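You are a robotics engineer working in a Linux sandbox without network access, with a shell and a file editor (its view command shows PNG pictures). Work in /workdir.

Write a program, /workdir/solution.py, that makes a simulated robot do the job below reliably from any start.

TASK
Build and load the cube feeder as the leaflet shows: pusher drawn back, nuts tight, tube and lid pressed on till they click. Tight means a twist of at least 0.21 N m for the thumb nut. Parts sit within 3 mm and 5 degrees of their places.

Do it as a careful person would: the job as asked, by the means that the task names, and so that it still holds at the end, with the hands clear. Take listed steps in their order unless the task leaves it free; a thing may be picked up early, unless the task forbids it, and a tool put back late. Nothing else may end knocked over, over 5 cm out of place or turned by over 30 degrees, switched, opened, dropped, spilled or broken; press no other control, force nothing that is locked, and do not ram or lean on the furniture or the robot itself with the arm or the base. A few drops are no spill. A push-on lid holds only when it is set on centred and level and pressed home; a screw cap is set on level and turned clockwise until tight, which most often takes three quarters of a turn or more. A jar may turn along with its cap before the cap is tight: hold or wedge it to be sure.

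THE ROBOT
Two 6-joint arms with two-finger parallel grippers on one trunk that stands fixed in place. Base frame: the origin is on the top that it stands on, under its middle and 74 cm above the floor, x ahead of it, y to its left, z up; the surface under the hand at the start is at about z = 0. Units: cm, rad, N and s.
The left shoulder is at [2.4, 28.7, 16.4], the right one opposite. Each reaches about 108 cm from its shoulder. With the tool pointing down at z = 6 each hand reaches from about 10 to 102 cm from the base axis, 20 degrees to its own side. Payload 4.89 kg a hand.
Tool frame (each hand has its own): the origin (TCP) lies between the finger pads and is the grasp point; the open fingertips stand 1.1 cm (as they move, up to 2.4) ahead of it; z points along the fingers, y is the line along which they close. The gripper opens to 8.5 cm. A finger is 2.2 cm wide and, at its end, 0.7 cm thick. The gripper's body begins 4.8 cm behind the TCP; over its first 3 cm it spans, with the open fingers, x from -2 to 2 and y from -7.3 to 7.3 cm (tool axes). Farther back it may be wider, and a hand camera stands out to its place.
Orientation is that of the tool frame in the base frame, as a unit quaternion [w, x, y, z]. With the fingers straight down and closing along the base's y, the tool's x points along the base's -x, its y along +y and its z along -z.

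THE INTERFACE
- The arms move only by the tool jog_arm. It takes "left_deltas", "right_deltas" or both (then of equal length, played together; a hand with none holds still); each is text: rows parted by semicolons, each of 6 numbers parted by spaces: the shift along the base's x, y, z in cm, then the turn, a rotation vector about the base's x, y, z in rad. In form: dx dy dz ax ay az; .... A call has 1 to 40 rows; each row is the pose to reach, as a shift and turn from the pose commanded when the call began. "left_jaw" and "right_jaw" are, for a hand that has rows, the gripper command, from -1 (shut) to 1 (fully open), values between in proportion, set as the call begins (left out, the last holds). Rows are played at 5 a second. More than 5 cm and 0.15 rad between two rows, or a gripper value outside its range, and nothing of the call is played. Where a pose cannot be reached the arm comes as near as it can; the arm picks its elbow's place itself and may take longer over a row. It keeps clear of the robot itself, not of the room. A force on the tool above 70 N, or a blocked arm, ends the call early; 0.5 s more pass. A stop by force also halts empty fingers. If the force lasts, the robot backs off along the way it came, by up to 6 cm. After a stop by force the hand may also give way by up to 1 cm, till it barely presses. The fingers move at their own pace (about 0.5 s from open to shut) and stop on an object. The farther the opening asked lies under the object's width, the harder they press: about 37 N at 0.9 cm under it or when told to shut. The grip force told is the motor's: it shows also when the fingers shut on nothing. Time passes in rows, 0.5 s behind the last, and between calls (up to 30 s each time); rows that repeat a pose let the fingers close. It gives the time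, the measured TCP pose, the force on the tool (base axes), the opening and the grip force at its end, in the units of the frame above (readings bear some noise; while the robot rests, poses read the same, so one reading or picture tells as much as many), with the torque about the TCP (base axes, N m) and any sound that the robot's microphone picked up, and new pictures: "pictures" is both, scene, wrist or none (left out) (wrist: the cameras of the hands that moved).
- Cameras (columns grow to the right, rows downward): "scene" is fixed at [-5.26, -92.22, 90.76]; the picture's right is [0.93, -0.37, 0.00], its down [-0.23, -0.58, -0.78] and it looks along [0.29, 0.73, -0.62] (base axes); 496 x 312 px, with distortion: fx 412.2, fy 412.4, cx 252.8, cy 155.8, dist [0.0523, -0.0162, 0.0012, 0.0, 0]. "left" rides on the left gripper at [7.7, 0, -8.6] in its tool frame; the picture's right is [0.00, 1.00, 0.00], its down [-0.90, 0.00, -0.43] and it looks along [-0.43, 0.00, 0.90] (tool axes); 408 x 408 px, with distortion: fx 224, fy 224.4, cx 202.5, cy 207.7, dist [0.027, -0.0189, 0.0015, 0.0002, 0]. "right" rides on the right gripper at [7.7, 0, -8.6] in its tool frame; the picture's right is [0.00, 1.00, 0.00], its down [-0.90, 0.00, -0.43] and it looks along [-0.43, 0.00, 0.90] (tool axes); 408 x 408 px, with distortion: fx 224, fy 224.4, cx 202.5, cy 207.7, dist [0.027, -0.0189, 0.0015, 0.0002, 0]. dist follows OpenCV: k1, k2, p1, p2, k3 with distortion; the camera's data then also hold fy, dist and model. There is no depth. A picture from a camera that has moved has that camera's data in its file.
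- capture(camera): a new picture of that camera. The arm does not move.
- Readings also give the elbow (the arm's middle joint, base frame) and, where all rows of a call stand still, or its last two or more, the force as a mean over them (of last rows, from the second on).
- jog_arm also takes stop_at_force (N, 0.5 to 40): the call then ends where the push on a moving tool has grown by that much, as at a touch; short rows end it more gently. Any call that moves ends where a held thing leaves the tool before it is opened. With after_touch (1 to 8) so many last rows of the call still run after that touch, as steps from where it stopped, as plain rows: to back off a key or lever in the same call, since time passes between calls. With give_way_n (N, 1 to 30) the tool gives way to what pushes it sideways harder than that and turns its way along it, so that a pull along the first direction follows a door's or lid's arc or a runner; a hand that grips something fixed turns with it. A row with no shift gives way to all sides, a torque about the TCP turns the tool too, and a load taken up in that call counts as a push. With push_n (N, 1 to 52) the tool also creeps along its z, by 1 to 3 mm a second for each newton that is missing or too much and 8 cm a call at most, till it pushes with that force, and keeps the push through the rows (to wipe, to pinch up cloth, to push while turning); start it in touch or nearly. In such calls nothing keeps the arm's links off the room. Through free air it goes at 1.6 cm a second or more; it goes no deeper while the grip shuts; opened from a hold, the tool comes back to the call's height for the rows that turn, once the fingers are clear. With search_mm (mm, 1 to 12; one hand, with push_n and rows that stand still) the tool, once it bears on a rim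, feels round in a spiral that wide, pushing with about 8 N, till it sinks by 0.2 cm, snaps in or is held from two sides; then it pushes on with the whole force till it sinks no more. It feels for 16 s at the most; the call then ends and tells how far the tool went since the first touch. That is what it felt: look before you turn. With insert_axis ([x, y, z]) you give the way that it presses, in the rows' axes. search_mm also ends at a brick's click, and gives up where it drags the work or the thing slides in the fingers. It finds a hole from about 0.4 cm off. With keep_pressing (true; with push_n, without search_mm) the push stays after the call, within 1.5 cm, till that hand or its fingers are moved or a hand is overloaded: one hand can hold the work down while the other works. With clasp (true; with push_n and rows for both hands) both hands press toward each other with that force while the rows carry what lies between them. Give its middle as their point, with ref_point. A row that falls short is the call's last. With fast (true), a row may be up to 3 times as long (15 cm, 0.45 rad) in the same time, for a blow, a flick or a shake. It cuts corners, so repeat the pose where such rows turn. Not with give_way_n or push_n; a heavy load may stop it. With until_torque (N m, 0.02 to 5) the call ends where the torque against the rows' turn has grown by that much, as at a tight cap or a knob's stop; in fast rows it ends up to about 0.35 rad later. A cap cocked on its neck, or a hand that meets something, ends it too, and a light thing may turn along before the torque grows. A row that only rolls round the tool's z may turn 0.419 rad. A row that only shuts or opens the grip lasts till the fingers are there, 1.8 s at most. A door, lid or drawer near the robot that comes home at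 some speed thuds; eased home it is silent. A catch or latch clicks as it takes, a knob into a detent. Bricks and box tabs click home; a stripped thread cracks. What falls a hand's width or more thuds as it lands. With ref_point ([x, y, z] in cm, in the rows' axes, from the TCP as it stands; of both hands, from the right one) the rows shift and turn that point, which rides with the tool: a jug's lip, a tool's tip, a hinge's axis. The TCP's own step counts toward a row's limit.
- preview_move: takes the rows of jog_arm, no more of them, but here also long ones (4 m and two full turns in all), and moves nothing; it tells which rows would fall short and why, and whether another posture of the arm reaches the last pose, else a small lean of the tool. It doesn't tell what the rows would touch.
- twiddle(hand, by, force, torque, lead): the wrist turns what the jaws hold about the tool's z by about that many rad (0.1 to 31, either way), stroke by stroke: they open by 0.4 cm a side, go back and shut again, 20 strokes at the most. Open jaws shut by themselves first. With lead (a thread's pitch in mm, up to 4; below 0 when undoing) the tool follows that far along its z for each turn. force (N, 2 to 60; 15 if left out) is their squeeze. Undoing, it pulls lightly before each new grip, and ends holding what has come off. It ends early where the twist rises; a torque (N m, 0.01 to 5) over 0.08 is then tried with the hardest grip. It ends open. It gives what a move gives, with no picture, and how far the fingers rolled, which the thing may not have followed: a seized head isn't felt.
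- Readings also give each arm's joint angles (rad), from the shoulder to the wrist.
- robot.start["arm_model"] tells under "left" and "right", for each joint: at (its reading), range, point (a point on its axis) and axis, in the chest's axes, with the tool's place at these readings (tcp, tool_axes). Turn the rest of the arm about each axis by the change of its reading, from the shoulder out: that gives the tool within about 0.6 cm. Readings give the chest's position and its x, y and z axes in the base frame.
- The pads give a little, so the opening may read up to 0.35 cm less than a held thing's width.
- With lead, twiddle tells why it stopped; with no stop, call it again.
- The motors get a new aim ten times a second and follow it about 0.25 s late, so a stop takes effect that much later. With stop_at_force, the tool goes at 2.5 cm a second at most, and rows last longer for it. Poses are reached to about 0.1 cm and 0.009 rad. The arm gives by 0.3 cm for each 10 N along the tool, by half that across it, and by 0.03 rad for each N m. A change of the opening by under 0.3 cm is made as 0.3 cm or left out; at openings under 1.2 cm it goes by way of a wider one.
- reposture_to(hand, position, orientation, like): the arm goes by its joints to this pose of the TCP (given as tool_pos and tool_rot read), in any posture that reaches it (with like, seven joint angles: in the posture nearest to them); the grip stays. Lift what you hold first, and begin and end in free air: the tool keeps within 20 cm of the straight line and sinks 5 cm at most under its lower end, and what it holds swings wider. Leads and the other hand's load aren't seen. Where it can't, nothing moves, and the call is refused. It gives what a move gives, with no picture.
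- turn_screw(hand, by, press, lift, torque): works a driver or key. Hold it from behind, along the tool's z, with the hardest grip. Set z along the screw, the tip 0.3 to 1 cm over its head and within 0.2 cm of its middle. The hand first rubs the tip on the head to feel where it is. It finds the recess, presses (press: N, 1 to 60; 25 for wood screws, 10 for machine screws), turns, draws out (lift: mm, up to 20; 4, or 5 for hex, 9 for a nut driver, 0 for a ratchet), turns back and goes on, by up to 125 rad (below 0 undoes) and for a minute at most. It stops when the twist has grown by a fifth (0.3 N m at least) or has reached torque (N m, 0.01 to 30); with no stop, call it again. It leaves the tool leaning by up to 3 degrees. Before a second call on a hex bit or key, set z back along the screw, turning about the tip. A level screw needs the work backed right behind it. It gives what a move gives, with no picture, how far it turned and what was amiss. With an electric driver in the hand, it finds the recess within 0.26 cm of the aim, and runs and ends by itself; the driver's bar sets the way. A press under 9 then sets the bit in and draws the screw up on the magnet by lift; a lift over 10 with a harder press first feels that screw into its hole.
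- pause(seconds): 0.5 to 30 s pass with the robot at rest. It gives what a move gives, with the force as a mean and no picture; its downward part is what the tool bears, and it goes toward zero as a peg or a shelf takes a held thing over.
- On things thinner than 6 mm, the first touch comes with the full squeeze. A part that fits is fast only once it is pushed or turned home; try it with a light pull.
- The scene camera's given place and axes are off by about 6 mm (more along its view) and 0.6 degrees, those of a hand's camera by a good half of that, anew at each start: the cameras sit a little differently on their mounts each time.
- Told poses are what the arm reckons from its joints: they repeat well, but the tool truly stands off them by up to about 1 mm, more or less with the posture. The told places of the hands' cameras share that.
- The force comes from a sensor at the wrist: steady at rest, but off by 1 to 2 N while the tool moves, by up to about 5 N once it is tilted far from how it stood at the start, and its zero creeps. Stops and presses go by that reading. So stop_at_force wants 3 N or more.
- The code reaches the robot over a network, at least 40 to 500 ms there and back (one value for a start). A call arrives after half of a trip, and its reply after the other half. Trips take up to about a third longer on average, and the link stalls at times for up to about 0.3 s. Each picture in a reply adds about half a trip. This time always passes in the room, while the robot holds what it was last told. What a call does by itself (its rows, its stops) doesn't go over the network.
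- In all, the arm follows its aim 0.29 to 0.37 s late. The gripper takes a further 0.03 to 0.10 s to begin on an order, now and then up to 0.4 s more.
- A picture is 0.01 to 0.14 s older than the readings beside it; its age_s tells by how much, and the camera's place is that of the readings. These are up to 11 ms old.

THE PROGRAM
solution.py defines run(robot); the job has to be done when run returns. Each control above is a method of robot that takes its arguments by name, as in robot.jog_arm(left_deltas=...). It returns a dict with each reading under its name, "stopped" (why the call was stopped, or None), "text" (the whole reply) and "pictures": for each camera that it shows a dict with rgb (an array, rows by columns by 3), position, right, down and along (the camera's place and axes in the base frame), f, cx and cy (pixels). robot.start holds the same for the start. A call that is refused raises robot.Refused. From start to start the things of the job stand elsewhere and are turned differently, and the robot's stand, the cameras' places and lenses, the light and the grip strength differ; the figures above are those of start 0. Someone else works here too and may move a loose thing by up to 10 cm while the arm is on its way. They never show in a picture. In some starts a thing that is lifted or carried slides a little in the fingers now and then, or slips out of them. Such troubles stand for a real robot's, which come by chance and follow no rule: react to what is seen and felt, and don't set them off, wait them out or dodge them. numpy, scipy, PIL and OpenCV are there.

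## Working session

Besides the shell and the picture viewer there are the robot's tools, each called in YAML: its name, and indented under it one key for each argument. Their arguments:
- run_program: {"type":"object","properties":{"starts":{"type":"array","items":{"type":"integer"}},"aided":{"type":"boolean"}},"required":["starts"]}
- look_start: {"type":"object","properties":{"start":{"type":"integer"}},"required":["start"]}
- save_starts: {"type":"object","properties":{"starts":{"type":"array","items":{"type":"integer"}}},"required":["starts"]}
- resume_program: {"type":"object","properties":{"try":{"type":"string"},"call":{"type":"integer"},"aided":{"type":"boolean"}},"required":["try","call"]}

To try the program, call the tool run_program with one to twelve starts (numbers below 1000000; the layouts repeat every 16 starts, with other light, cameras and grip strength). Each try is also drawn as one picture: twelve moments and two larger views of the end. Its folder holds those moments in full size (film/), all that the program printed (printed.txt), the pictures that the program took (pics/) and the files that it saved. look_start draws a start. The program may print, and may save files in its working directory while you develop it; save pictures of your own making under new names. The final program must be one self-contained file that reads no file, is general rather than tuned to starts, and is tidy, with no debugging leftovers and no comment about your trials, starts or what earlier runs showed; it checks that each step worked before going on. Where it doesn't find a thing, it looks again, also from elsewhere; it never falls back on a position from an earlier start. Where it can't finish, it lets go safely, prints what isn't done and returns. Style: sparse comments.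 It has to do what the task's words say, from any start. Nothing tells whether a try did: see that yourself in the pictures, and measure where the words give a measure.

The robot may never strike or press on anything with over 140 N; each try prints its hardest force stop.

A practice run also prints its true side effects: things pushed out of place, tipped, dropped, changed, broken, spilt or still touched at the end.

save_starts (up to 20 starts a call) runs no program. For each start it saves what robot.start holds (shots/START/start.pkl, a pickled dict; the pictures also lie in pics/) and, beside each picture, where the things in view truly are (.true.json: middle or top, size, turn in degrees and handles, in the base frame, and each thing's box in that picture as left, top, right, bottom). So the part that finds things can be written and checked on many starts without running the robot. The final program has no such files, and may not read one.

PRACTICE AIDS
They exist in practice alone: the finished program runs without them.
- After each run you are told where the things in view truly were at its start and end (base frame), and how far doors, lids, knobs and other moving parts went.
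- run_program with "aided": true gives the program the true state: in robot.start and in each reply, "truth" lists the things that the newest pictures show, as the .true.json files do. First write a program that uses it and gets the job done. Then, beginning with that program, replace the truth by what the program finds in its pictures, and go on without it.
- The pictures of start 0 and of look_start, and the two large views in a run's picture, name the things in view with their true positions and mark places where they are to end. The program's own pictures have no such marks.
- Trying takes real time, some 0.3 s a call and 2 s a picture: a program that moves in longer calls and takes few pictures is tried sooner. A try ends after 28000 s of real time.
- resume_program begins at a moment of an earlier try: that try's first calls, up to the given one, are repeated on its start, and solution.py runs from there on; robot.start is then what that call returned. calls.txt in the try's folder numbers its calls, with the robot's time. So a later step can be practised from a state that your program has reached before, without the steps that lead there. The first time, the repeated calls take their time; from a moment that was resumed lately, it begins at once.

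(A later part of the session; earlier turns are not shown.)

```bash
cd /workdir/dev; sed -n 420,860p p4_task.py
```

```text
            arm.set_width(max(grasp.opening, arm.width + 0.8))
            raise Trouble(f"the fingers did not close on the {part.name}")
        arm.part, arm.grasp, arm.grip = part, grasp, self.centred(inv(arm.tool) @ part.pose, grasp)
        part.pose = None

    @staticmethod
    def centred(grip, grasp):
        """The pads square and centre the part; only its place between them is kept."""
        error = grip @ grasp.tool
        return pose((error[0, 3], 0, error[2, 3]), (0, turn_between(np.eye(4), error)[1], 0)) @ inv(grasp.tool)

    @staticmethod
    def lift(arm):
        arm.move(shifted(arm.tool, 2.5 * UP), stride=1.0)

    @staticmethod
    def check_grip(arm, view):
        """Measures how the part sits between the fingers; it must still be straight and well held."""
        score, grip = measure_grip(view, arm.part, arm.grip)
        if score > 0.42:
            arm.grip = grip
        swing = tilt_of(arm.grip @ arm.grasp.tool) / (0.16 if arm.part.shape is PUSHER else 0.07)
        off_centre = arm.part.shape in (TUBE, LID, NUT) and abs(apply(arm.grip, arm.part.shape.middle)[0]) > 0.4
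        if score <= 0.42 or arm.overlap < 0.3 or swing > 1 or off_centre:
            raise Trouble(f"the {arm.part.name} has slid in the fingers")

    def release(self, arm):
        arm.part = None
        arm.set_width(arm.grasp.opening)
        arm.back_off(4)

    def free_spots(self, arm, part, near):
        """Empty places on the board that are easy to reach, best first."""
        bench = self.bench
        grid = apply(bench.board, list(itertools.product(np.arange(-19, 19.1), np.arange(-34, 34.1), [BOARD_TOP])))
        gaps = np.minimum(bench.gap(grid + 0.6 * UP, part), bench.gap(grid + 3 * UP, part))
        taken = [*grid[gaps < 0.5], *bench.bad_spots]
        need = norm(np.ptp(part.shape.corners, axis=0)[:2]) / 2 if part.shape is not TUBE else 3.5
        scored = []
        for point, clearance in zip(grid, cKDTree(taken).query(grid)[0]):
            inside = -bench.off_board(point) - need
            if clearance > need + 0.3 and inside > 0 and norm(point[:2] - arm.points[0][:2]) > 31:
                scored.append((min(clearance - need, inside + 2, 4.5) - 0.12 * norm(point - near), point))
        spots = []
        for _, point in sorted(scored, key=lambda s: -s[0]):
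            if all(norm(point - other) > 5 for other in spots):
                spots.append(point)
        return spots[:5]

    def landings(self, arm, part, grasp, R, spots, tool):
        """Poses on the free spots, lying as R, to which this grasp can bring the part."""
        yaws = sorted(spins(12), key=lambda S: norm(turn_between(tool, S @ R @ grasp.tool)))
        for spot, S in itertools.product(spots, yaws):
            T = rest_at(part.shape, S @ R, spot, BOARD_TOP)
            if self.grasp_room(part, grasp, T) > 0 and self.reachable(arm, T @ grasp.tool):
                yield T

    def transfers(self, arm, part, T, stage, patience):
        """Grasps that take the part lying at T, each with a rest in which it can lay it down, best first."""
        options = []
        for cost, grasp, R in lay_downs(part, stage):
            lean = lean_of(T @ grasp.tool)
            if lean < MOST_LEAN and self.bench.headroom(T @ grasp.tool, hand_points(grasp.opening)) > 0.12:
                options.append((cost + lean ** 2, grasp, R))
        roomy = (o[1:] for o in sorted(options, key=lambda o: o[0]) if self.grasp_room(part, o[1], T) > 0)
        return (o for o in itertools.islice(roomy, patience) if self.reachable(arm, T @ o[0].tool))

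    def moving_plan(self, arm, part):
        """A grasp, and a place where it leaves the part upright, or lying so that it can be stood up from there."""
        spots = self.free_spots(arm, part, part.middle)
        for stage in range(1 if part.shape is CUBE else 3):
            tries = collections.Counter()
            for grasp, R in self.transfers(arm, part, part.pose, stage, 80):
                tries[id(R)] += 1
                if tries[id(R)] <= 3 and tries.total() < 30:
                    for T in itertools.islice(self.landings(arm, part, grasp, R, spots, part.pose @ grasp.tool), 12):
                        if stage == 0 or any(self.transfers(arm, part, T, stage - 1, 10)):
                            return grasp, T
        return None

    def relocate(self, arm, part, views):
        plan = self.moving_plan(arm, part)
        if plan:
            self.pick(arm, part, plan[0], views)
            self.lift(arm)
            self.set_down(arm, plan[1])
        return bool(plan)

    def set_down(self, arm, T):
        self.travel(arm, shifted(T @ inv(arm.grip), (arm.overlap + 0.8) * UP))
        score, grip = measure_grip(arm.look(), arm.part, arm.grip)
        if score > 0.55 and norm(turn_between(arm.grip, grip)) > 0.1 and arm.solve(T @ inv(grip)) is not None:
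            if self.bench.headroom(T @ inv(grip), hand_points(arm.grasp.opening)) > 0.1:
                arm.grip = grip
                arm.move(shifted(T @ inv(grip), 1.5 * UP))
        goal = T @ inv(arm.grip)
        arm.feel(shifted(goal, -0.6 * UP), 3.5, 0.25)
        note("set down", arm.part.name, (arm.tool[:3, 3] - goal[:3, 3]).round(2))
        if arm.tool[2, 3] > goal[2, 3] + 0.7:
            self.bench.bad_spots.append(apply(T, arm.part.shape.middle))
        arm.part.pose = T
        self.release(arm)

    def drags(self, part):
        """Arms, poses with the shut fingertips on the part's top, and shifts that bring it into the open."""
        bench, hull, points = self.bench, apply(part.pose, part.shape.hull), hand_points(0)
        top = np.r_[hull[hull[:, 2] > hull[:, 2].max() - 0.3, :2].mean(0), hull[:, 2].max()]
        ways = [3 * way for way in round_axes(16)
                if all(bench.gap(hull + s * way + 0.3 * UP, part).min() > -0.15 for s in (0.7, 1.5, 3))]
        ways.sort(key=lambda way: -bench.gap(hull + way + 1.5 * UP, part).mean())
        for lean, way, heading, roll in itertools.product((0, 0.3, 0.6, 0.85), ways[:4], spins(12), spins(4)):
            R = heading @ rot_y(lean) @ DOWN @ roll
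            tips = apply(R, points)
            tool = placed(R, top + 0.1 * way - tips[tips[:, 2] < tips[:, 2].min() + 0.05].mean(0))
            poses = (shifted(tool, -0.2 * UP), shifted(tool, way - 0.2 * UP), shifted(tool, 2 * UP))
            if all(min(bench.room(T, points, part)) > 0.15 for T in poses):
                for arm in self.arms_near(top):
                    if all(self.reachable(arm, T) for T in poses):
                        yield arm, tool, way

    def dislodge(self, part):
        """Drags a part that no grasp fits away from what is in the way."""
        for arm, tool, way in itertools.islice(self.drags(part), 1):
            self.take_turn(arm)
            self.travel(arm, shifted(tool, 2 * UP), 0)
            if arm.feel(shifted(tool, -0.6 * UP), 3, 0.25):
                arm.press(3.5, 0.6)
                arm.jog(arm.line(arm.tool, shifted(arm.tool, way), stride=0.3), push_n=3.5)
            note("dragged", part.name, way.round(1), (arm.tool[:3, 3] - tool[:3, 3]).round(2), arm.force, round(np.degrees(lean_of(tool))))
            self.lift(arm)

    def put_aside(self, arm):
        part = arm.part
        R = arm.tool @ arm.grip
        R = placed(R if tilt_of(R) > 0.5 else rot_z(yaw_of(R)), np.zeros(3))
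        T = next(self.landings(arm, part, arm.grasp, R, self.free_spots(arm, part, arm.tool[:3, 3]), arm.tool), None)
        if T is None:
            raise Trouble(f"there is no room to put the {part.name} down")
        self.set_down(arm, T)


class Builder(Handler):
    """Puts each part in its place."""

    stroke = 0.0  # how far the pusher has to go forward to square the lowest cube
    nudged = askew = pusher_shut_in = False

    def home_of(self, part):
        chute = self.bench.base @ pose((CHUTE_X, 0, 0))
        if part.shape is PUSHER:
            return self.bench.base @ pose((PUSHER_BACK, 0, FLOOR))
        if part.shape is BRIDGE:
            return chute @ pose((0, 0, BLOCK_TOP))
        if part.shape is NUT:
            return chute @ pose((0, STUD_Y if part.name == "first nut" else -STUD_Y, DECK))
        if part.shape is TUBE:
            return self.parts["bridge"].pose @ pose((0, 0, DECK - BLOCK_TOP))
        if part.shape is LID:
            return self.parts["tube"].pose @ pose((0, 0, TUBE_HEIGHT - LID_DEPTH))
        return chute @ pose((0, 0, FLOOR + CUBE_SIZE * (ORDER.index(part.name) - ORDER.index("red cube"))))

    def place_of(self, part):
        """Where the hand brings the part, and how far above that it first comes near other parts."""
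        if part.shape is PUSHER:
            return self.home_of(part) @ pose((PUSHER_ENTRY, 0, 0)), BLOCK_TOP - FLOOR
        if part.shape is CUBE:
            return self.parts["tube"].pose @ pose((0, 0, TUBE_HEIGHT - 1.3)), 1.3
        entries = {BRIDGE: STUD_TOP - BLOCK_TOP, NUT: STUD_TOP - DECK, TUBE: SOCKET_TOP - DECK, LID: LID_DEPTH}
        return self.home_of(part), entries[part.shape]

    def fitting_plan(self, arm, part, raised=0.0):
        """The best grasp that both takes the part where it lies and puts it in its place."""
        if tilt_of(part.pose) > 0.07:
            return None
        place, options = self.place_of(part)[0], []
        for grasp in fitting_grasps(part, raised):
            tool = part.pose @ grasp.tool
            room = self.grasp_room(part, grasp, part.pose)
            if room > 0:
                options.append((room + 0.6 * grasp.play + 0.15 * np.cos(yaw_of(tool @ DOWN)), grasp, tool))
        for _, grasp, tool in sorted(options, key=lambda o: -o[0]):
            if not self.reachable(arm, tool):
                continue
            ends = []
            for S in (S for S in part.symmetries if S[2, 2] > 0.9):
                end = place @ S @ grasp.tool
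                q = arm.solve(end)
                if q is not None and self.bench.gap(apply(shifted(end, UP), HAND_BODY), part).min() > 1:
                    ends.append((arm.roll_sign * q[-1] if part.shape is NUT else abs(yaw_of(end @ DOWN)), S, end))
            if part.shape is NUT and len(ends) < 10:
                return None
            if ends:
                return grasp, min(ends, key=lambda e: e[0])[1]
        if part.shape is PUSHER and not raised and self.lies_in_place(part):
            return self.fitting_plan(arm, part, 1.3)  # in its channel it can be moved by its handle alone
        return None

    def lies_in_place(self, part):
        """Whether a loose part already stands in its place, though maybe not home."""
        home = self.home_of(part)
        x, y, z = apply(inv(home), part.middle) - part.shape.middle
        turn = tilt_of(part.pose) if part.shape is NUT else turn_apart(part, part.pose, home)
        return abs(x) < (5 if part.shape is PUSHER else 0.3) and abs(y) < 0.3 and z < 0.9 and turn < 0.1

    def arm_for(self, part):
        arms = self.arms_near(part.middle, -6 if part.shape in (PUSHER, BRIDGE, NUT) else 6)
        for plan in (self.fitting_plan, self.moving_plan):
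            for arm in arms:
                if plan(arm, part):
                    return arm
        return arms[0]

    def fetch(self, part):
        """Brings the part to its place, after setting it straight if need be; gives the arm and its goal."""
        self.round_up(part)
        self.overlook(self.arm_for(part), part)
        self.round_up(part)
        for _ in range(5):
            arm = self.arm_for(part)
            views = self.examine(arm, part)
            plan, in_place = self.fitting_plan(arm, part), self.lies_in_place(part)
            if plan:
                self.pick(arm, part, plan[0], views)
                if in_place:
                    return arm, shifted(arm.tool, (self.place_of(part)[0] - arm.tool @ arm.grip)[2, 3] * UP)
                self.lift(arm)
                return arm, self.line_up(arm, plan[1])
            moved = not in_place and self.relocate(arm, part, views)
            if not moved and self.arm_for(part) is arm and not self.make_room(part):
                break
        if not self.lies_in_place(part):
            self.dislodge(part)
        self.doubt(part)
        raise Trouble(f"the {part.name} lies where it cannot be taken")

    def make_room(self, part):
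        """Moves the part's nearest loose neighbour away."""
        others = [p for p in self.loose_parts() if p is not part and p.pose is not None]
        other = min(others, key=lambda p: norm(p.middle - part.middle), default=None)
        if other is None or norm(other.middle - part.middle) > other.shape.radius + part.shape.radius + 3:
            return False
        arm = self.arm_for(other)
        return self.relocate(arm, other, self.examine(arm, other))

    def line_up(self, arm, symmetry):
        """Brings the held part to just above its place, by a picture that shows both."""
        part = arm.part
        for _ in range(2):
            place, entry = self.place_of(part)
            self.travel(arm, shifted(place @ symmetry, (entry + max(arm.overlap + 0.3, 1.3)) * UP) @ inv(arm.grip))
            view = arm.look()
            self.check_grip(arm, view)
            held = [(part.shape, view.tool @ arm.grip)]
            if self.track_base([view], held):
                break
            self.find_base(arm)
        else:
            raise Trouble("the feeder base is not where it was")
        if part.shape is TUBE:
            self.track(self.parts["bridge"], [view], held)
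        elif part.shape in (CUBE, LID) and not self.track(self.parts["tube"], [view], held) and part.failures < 3:
            self.parts["tube"].done = False
            raise Trouble("the tube is not where it was")
        place, entry = self.place_of(part)
        goal = place @ symmetry @ inv(arm.grip)
        arm.settle(shifted(goal, (entry + 0.45) * UP), arm.grip[:3, 3])
        return goal

    def slide_in(self, arm, goal, force, slack):
        """Lowers the held part into its place, feeling for the way in if it catches."""
        arm.feel(shifted(goal, -0.3 * UP), 4, 0.25)
        note("lowered", (arm.tool[:3, 3] - goal[:3, 3]).round(2), arm.force)
        for options in ({}, {"search_mm": 3}):
            if arm.tool[2, 3] > goal[2, 3] + slack:
                arm.press(force, **options)
                note("pressed", options, (arm.tool[:3, 3] - goal[:3, 3]).round(2), arm.force)
            if arm.tool[2, 3] > goal[2, 3] + slack and arm.force[2] < force / 2:
                arm.feel(placed(arm.tool, (*arm.tool[:2, 3], goal[2, 3] - 0.3)), 4, 0.25)
                note("lowered again", (arm.tool[:3, 3] - goal[:3, 3]).round(2), arm.force)
        if arm.tool[2, 3] > goal[2, 3] + slack or not arm.holding:
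            raise Trouble(f"the {arm.part.name} did not go in")

    def seat_pusher(self, arm, goal):
        self.slide_in(arm, goal, 6, 1.0)
        if arm.tool[2, 3] > goal[2, 3] + 0.2:  # it rubs on a wall: let it sink by itself
            arm.set_width(arm.grasp.width + 0.7)
            arm.feel(goal, 4, 0.25)
            arm.set_width(0)
            note("let sink", (arm.tool[:3, 3] - goal[:3, 3]).round(2), arm.force, arm.width)
        arm.move(shifted(arm.tool, 0.07 * UP))
        forward, home = self.bench.base[:3, 0], self.home_of(arm.part)
        if self.stroke:
            ahead = (inv(home) @ arm.tool @ arm.grip)[0, 3]
            arm.feel(shifted(arm.tool, (self.stroke - ahead) * forward), 8, 0.12)
            note("stroke", round(self.stroke, 2), round(ahead, 2), apply(inv(self.bench.base), (arm.tool @ arm.grip)[:3, 3]).round(2), arm.force)
            self.stroke = 0.0
        for force in (3, 5, 7):
            ahead = (inv(home) @ arm.tool @ arm.grip)[0, 3]
            if ahead > 0.08:
                arm.feel(shifted(arm.tool, -(ahead + 0.3) * forward), force, 0.12)
                note("drawn back", apply(inv(self.bench.base), (arm.tool @ arm.grip)[:3, 3]).round(2), arm.force)

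    def seat_bridge(self, arm, goal):
        self.slide_in(arm, goal, 9, 0.3)

    def seat_nut(self, arm, goal):
        self.slide_in(arm, shifted(goal, 0.65 * UP), 5, 0.3)
        arm.roll(arm.roll_left(), push_n=3, until_torque=0.22)
        note("started", (arm.tool[:3, 3] - goal[:3, 3]).round(2), arm.force)

    def clicks(self):
        """How many push fits were heard to take and have not popped since."""
        return sum(arm.clicks for arm in self.arms.values())

    def check_clicks(self):
        """After a pop, the uppermost push fit has to be pressed on again."""
        fast = [part for part in (self.parts["tube"], self.parts["lid"]) if part.fast]
        if fast and self.clicks() < len(fast):
            fast[-1].fitted = fast[-1].fast = fast[-1].done = False

    def snap_in(self, arm, goal):
        self.slide_in(arm, goal, 9, 0.55)
        for force in (27, 34, 42):
            arm.press(force, 1.6)
            note("pressed home", (arm.tool[:3, 3] - goal[:3, 3]).round(2), arm.force)
            if self.clicks() >= (2 if arm.part.shape is LID else 1):
                arm.part.fast = True
                arm.back_off(0.02 * max(arm.force[2], 0))
                return
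        raise Trouble(f"the {arm.part.name} did not click")

    def seat_cube(self, arm, goal):
        if arm.feel(goal, 4, 0.25) and arm.tool[2, 3] > goal[2, 3] + 0.4:
            self.slide_in(arm, goal, 6, 0.4)
        for width in (CUBE_SIZE - 0.15, CUBE_SIZE + 0.25):  # let go gently, it falls without a spin
            arm.set_width(width)

    def over_nut(self, part, turn, tips):
        """The tool on the nut's axis, its fingertips at this height over the base's foot."""
        return shifted(self.home_of(part) @ rot_z(turn) @ DOWN, (tips - DECK + reach_of(NUT_WIDTH)) * UP)

    def run_down(self, arm, part):
        """Spins the nut with a light grip, the fingertips above the socket, till it bears."""
        point = self.over_nut(part, 0, SOCKET_TOP + 0.18)[:3, 3]
        if norm(arm.tool[:3, 3] - point) > 0.6:
            self.travel(arm, placed(DOWN, point + 2 * UP), 4.4)
            arm.move(placed(DOWN, point), stride=0.6)
        stroke, turned = 5.75, 0.0
        for _ in range(10):
            arm.roll(min(arm.roll_left() - stroke, 0), width=4.0)
            left = arm.roll_left()
            stopped = arm.roll(stroke, point - arm.tool[:3, 3], NUT_WIDTH - 0.4, until_torque=0.12)["stopped"]
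            turned += left - arm.roll_left()
            note("stroke", (arm.tool[:3, 3] - point).round(2), arm.force, round(arm.twist, 2), arm.width, round(left - arm.roll_left(), 1), round(turned, 1))
            if abs(arm.width - NUT_WIDTH) > 0.25:
                arm.set_width(4.4)
                self.lose(part)
                raise Trouble(f"the {part.name} is not on its stud")
            if stopped and (turned > RUN_DOWN or left - arm.roll_left() < 1.5):
                return

    def wrench(self, arm, part):
        """Turns the nut in small steps with a deep, hard grip beside the socket; gives the twist that it bore."""
        starts = [self.over_nut(part, side * PI / 2 + 0.2, DECK + 0.65) for side in (1, -1)]
        starts = [(arm.solve(T, 0, 0.6), T) for T in starts]
        starts = [(abs(q[-1] - arm.joints[-1]), T) for q, T in starts if q is not None]
        if not starts:
            raise Trouble(f"the {part.name} is out of reach")
        start, best = min(starts, key=lambda s: s[0])[1], 0.0
        arm.set_width(NUT_WIDTH + 0.8)
        arm.roll(arm.roll_sign * (arm.inverse(start)[-1] - arm.joints[-1]), 0.3 * UP, NUT_WIDTH + 0.8)
        for stroke in range(4):
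            arm.settle(shifted(start, (0.6 if stroke == 0 else 0) * UP), tolerance=0.06)
            if stroke == 0 and arm.feel(start, 5, 0.25) and arm.tool[2, 3] > start[2, 3] + 0.2:
                raise Trouble(f"the fingers met something beside the {part.name}")
            zero, twists = arm.steady_twist(), []
            arm.set_width(0)
            while len(twists) < 6 and max(twists, default=0) < NUT_TWIST:
                arm.play([np.r_[0, 0, 0, 0.075 * arm.tool[:3, 2]]] * 2)
                twists.append(arm.twist - zero)
            best = max(best, *twists)
            note("wrenched", round(zero, 2), np.round(twists, 2), arm.force, arm.width)
            arm.set_width(NUT_WIDTH + 0.8)
            if not 0.07 < best < NUT_TWIST:
                break
        arm.move(shifted(arm.tool, 0.6 * UP))
        return best

    def tighten(self, arm, part):
        self.take_turn(arm)
        for _ in range(3):
            self.run_down(arm, part)
            if self.wrench(arm, part) > LEAST_TWIST:
                part.fast = True
                return
        part.fitted = part.fast
        raise Trouble(f"the {part.name} does not come tight")

    def confirm(self, arm, part):
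        """Sees whether the part sits in its place."""
        top = apply(self.home_of(part), part.shape.corners)[:, 2].max()
        aim = apply(part.pose, (-4, 0, 0)) if part.shape is PUSHER else part.middle
        offsets = [(-1, 4, 15), (-2, -4, 15)] if part.shape is PUSHER else CLOSE_UPS
        views = self.look_at(arm, (*aim[:2], top), offsets, (0, 1.3, -1.3)[part.failures % 3])
        self.check_base(arm, views, strict=True)
        home, blockers = self.home_of(part), self.bench.assembly(part)
        spread = (1, 0.02, 0.01, 0.002, 0.002, 0.01) if part.shape is PUSHER else (1, 1, 0.5, 0.05, 0.05, 0.3)
        T = align(part.shape, home, views, (6, 5, 4, 3, 2, 1.5, 1.2), spread, axes=home[:3, :3], blockers=blockers)
        score, error = support(part.shape, T, views, blockers=blockers), inv(home) @ T
        share = coverage(part, home, views, self.blockers_for(part))
        turn = tilt_of(error) if part.shape is NUT else norm(turn_between(home, T))
        note("confirm", part.name, round(score, 2), round(share, 2), error[:3, 3].round(2), np.degrees([tilt_of(error), yaw_of(error)]).round(1))
        felt = part.fast and share > 0.3 and part.failures > 1  # the click or the twist outweighs a poor picture
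        if not felt and (score < 0.45 or norm(error[:2, 3]) > 0.28 or abs(error[2, 3]) > 0.35 or turn > 0.08):
            if not part.fast or share < 0.1:
                self.lose(part)
                part.pose = T if score > 0.6 else None
            raise Trouble(f"the {part.name} does not sit in its place")
        self.track(part, views)

    def confirm_cube(self, arm, part):
        """Looks down the tube at how deep the cube lies."""
        views = self.look_at(arm, apply(self.parts["tube"].pose, (0, 0, TUBE_HEIGHT)), [(0, 2.2, 14), (0, -2.2, 14)])
        self.check_base(arm, views, strict=True)
        face = shifted(self.home_of(part), CUBE_SIZE * UP)
        rim = self.parts["tube"].pose[2, 3] + TUBE_HEIGHT - face[2, 3]
        match, height = face_height(views, face, part.colour, np.arange(-1, rim + 2.8, 0.1))
        note("confirm", part.name, round(match, 2), round(height, 2))
        if match < 0.5 or height > rim + 0.3:
            self.lose(part)
            raise Trouble(f"the {part.name} is not in the tube")
        if part.name == "red cube" and height < 1.6:
            self.square_up(part, height > 0.45, *cube_misfit(views, self.home_of(part), self.bench.assembly(part)))
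        elif height > 0.6:
            self.work_pusher(0)
            raise Trouble(f"the {part.name} has stuck on its way down")
        else:  # its fall may have shifted the lowest cube, sideways as far as the channel lets it
            view = self.look_in_outlet()
            if view and self.track_base([view]):
                ahead, turn = foot_misfit(view, self.home_of(self.parts["red cube"]))
                self.square_up(part, False, ahead, CUBE_PLAY, turn)
```

```bash
cd /workdir/dev; sed -n 860,1400p p4_task.py
```

```text
                self.square_up(part, False, ahead, CUBE_PLAY, turn)

    def look_in_outlet(self):
        """A view in under the bridge, along the channel; None if no camera can get there."""
        base = self.bench.base
        arms = sorted(self.arms.values(), key=lambda arm: arm is not self.busy)
        for (ahead, height), turn, arm in itertools.product(OUTLET_VIEWS, (0, 1.05, -1.05), arms):
            R = placed(base, 0) @ rot_z(PI + turn) @ DOWN
            T = placed(R, apply(base, (ahead, 0, height)) - apply(R, CAMERA[:3, 3]))
            if min(self.bench.room(T, self.outline(arm, 0, FULL_OPEN))) > 1.0 and arm.solve(T) is not None:
                note("outlet view", arm.side, ahead, height, turn)
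                self.take_turn(arm)
                self.travel(arm, T, FULL_OPEN)
                return arm.look()
        return None

    def work_pusher(self, stroke):
        """Has the pusher moved forward by so much and drawn back again."""
        self.stroke = stroke
        self.parts["pusher"].fitted = self.parts["pusher"].done = False

    def square_up(self, newest, tipped, ahead, aside, turn):
        """Sets the lowest cube right: fingertips push it back, the pusher forward and square."""
        ahead = 1.0 if tipped else ahead
        shift, turned = np.hypot(ahead, aside), abs(turn) > CUBE_TURN
        self.askew = shift > 0.3 or abs(turn) > np.radians(5)
        wedged, self.nudged = ahead > 0.4 and self.nudged, False
        if not tipped and (newest.failures > 6 or not (turned or shift > CUBE_SHIFT)):
            return
        if ahead > 0.13 and not wedged and (self.nudge_back(ahead) or not tipped and self.shove_back()):
            self.nudged = True
            raise Trouble("the red cube had shifted toward the outlet")
        if self.pusher_shut_in:
            return
        if wedged or tipped:
            self.work_pusher(0.75)
        elif turned and ahead < 0.2:
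            self.work_pusher(PUSHER_GAP + np.clip(ahead + 0.25, 0.05, 0.2))
        elif ahead < -0.14:
            self.work_pusher(PUSHER_GAP - 0.06)
        else:
            return
        raise Trouble("the red cube lies askew before the pusher")

    def nudge_back(self, ahead):
        """Pushes the lowest cube back under the tube with the shut fingertips, if the hand can get there."""
        behind_fingers = hand_points(0)[hand_points(0)[:, 2] < -1.5]
        arms = self.arms_near(self.parts["red cube"].middle)
        for lean, arm, sense in itertools.product((0.85, 0.75, 0.62), arms, (1, -1)):
            tip = (CHUTE_X + CUBE_SIZE / 2 + 1.1 * np.cos(lean), 0, FLOOR + 0.17 + 1.1 * np.sin(lean))
            end = self.bench.base @ Grasp(tip, sense * Y_AXIS, 0, -apply(rot_y(lean), UP), 0).tool
            start = shifted(end, (ahead + 0.5) * self.bench.base[:3, 0])
            if all(min(self.bench.room(T, behind_fingers)) > 0.1 and self.reachable(arm, T) for T in (start, end)):
                self.take_turn(arm)
                self.travel(arm, start @ pose((0, 0, -4)), 0)
                if not arm.feel(start, 4):
                    arm.settle(start, (0, 0, reach_of(0)))
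                    arm.feel(end, 3, 0.12)
                    note("nudged", lean, sense, (arm.tool[:3, 3] - end[:3, 3]).round(2), arm.force)
                    arm.move(start, stride=1.0)
                arm.back_off(4)
                return True
        return False

    def shove_back(self):
        """Pushes the lowest cube back with the face of a loose one, held by its outer edge."""
        cubes = [part for part in self.loose_parts() if part.shape is CUBE and part.pose is not None]
        outlet = pose((OUTLET_X, 0, FLOOR))
        for sense, part, arm, S in itertools.product((-1, 1), cubes, self.arms.values(), spins(4)):
            grasp, T = Grasp((1.22, 0, 1.9), sense * Y_AXIS, CUBE_SIZE, -apply(rot_y(0.2), UP), 0.4), part.pose @ S
            if tilt_of(T) < 0.07 and self.grasp_room(part, grasp, T) > 0 and self.reachable(arm, T @ grasp.tool):
                end = self.bench.base @ outlet @ grasp.tool
                if min(self.bench.room(end, HAND_BODY)) > 0.3 and self.reachable(arm, end):
                    break
        else:
            return False
        views = self.examine(arm, part)
        part.pose = min((part.pose @ S for S in spins(4)), key=lambda P: norm(turn_between(P, T)))
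        self.pick(arm, part, grasp, views)
        self.lift(arm)
        self.check_grip(arm, arm.look())
        self.travel(arm, shifted(self.bench.base @ outlet, 3 * UP) @ inv(arm.grip))
        self.track_base([arm.look()], [(CUBE, arm.tool @ arm.grip)])
        start = self.bench.base @ outlet @ inv(arm.grip)
        arm.settle(shifted(start, UP), arm.grip[:3, 3])
        self.slide_in(arm, start, 4, 0.3)
        start = shifted(arm.tool, 0.08 * UP)
        arm.move(start)
        arm.feel(shifted(start, (CHUTE_X + CUBE_SIZE - OUTLET_X) * self.bench.base[:3, 0]), 3, 0.12)
        note("shoved", apply(inv(self.bench.base), (arm.tool @ arm.grip)[:3, 3]).round(2), arm.force)
        arm.move(start, stride=0.5)
        self.lift(arm)
        self.put_aside(arm)
        return True

    def fit(self, part):
        if part.shape is PUSHER and self.parts["bridge"].fitted and not part.fitted and part.failures % 4 == 3:
            part.pose, part.fitted = self.home_of(part), True  # it cannot be got at: see whether it will do as it is
            self.pusher_shut_in, self.stroke = True, 0.0
        if not part.fitted:
            arm, goal = self.fetch(part)
            {PUSHER: self.seat_pusher, BRIDGE: self.seat_bridge, NUT: self.seat_nut, TUBE: self.snap_in,
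             CUBE: self.seat_cube, LID: self.snap_in}[part.shape](arm, goal)
            part.pose, part.fitted, arm.part = self.home_of(part), True, None
            if part.shape is not NUT:
                self.release(arm)
        if part.shape is NUT:
            self.tighten(self.busy, part)
            self.busy.back_off(3)
        (self.confirm_cube if part.shape is CUBE else self.confirm)(self.busy, part)

    def recover(self):
        """Gets the hand free and empty after a step went wrong."""
        arm = self.busy
        if arm is None:
            return
        if arm.part is not None:
            arm.set_width(0)
            if not arm.holding:
                part, arm.part = arm.part, None
                self.lose(part, arm.tool[:3, 3])
                if part.shape is CUBE and self.bench.on_feeder(part.last_seen):
                    part.pose, part.fitted = self.home_of(part), True  # it may have fallen into the tube
            elif arm.part.shape is PUSHER and self.parts["bridge"].fitted:  # its nose is under the bridge
                arm.part.pose = arm.tool @ arm.grip
                self.release(arm)
        if arm.tool[2, 3] < 25:
            arm.back_off(4)
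        if arm.part is not None:
            self.put_aside(arm)

    def attempt(self, step, *arguments):
        """Gives what went wrong, if anything did."""
        try:
            if self.upset:
                self.recover()
            step(*arguments)
            self.upset = None
        except Exception as trouble:
            print(f"Setback: {trouble}.")
            note("TROUBLE", repr(trouble))
            self.upset = trouble
        return self.upset

    def build(self):
        if all(self.attempt(self.take_stock) for _ in range(3)):
            return
        steps = [self.parts[name] for name in ORDER]
        while not all(part.done for part in steps):
            part = next(part for part in steps if not part.done)
            if self.attempt(self.fit, part):
                part.failures += 1
                if part.failures > MOST_FAILURES:
                    return
            else:
                part.done = True
                if part.shape in (TUBE, LID):
                    self.parts["pusher"].done = False  # to be looked at once more
            self.check_clicks()

    def withdraw(self):
        """Leaves both hands empty and clear of the work."""
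        arm = self.busy
        if arm is None:
            return
        if all(self.attempt(lambda: None) for _ in range(2)) and arm.part is not None:
            with contextlib.suppress(Trouble):
                arm.feel(placed(arm.tool, (*arm.tool[:2, 3], 0)), 4)
            with contextlib.suppress(Trouble):
                self.release(arm)
        with contextlib.suppress(Trouble):
            self.travel(arm, arm.rest)


def run(robot):
    builder = Builder(robot)
    builder.build()
    cause = builder.upset
    builder.withdraw()
    undone = [name for name in ORDER if not builder.parts[name].done]
    if builder.askew:
        print("The red cube could not be set quite right and may lie over 3 mm or 5 degrees off its place.")
    print(f"Not done: {', '.join(undone)}. Stopped because {cause}." if undone else "The feeder is built and loaded.")
```

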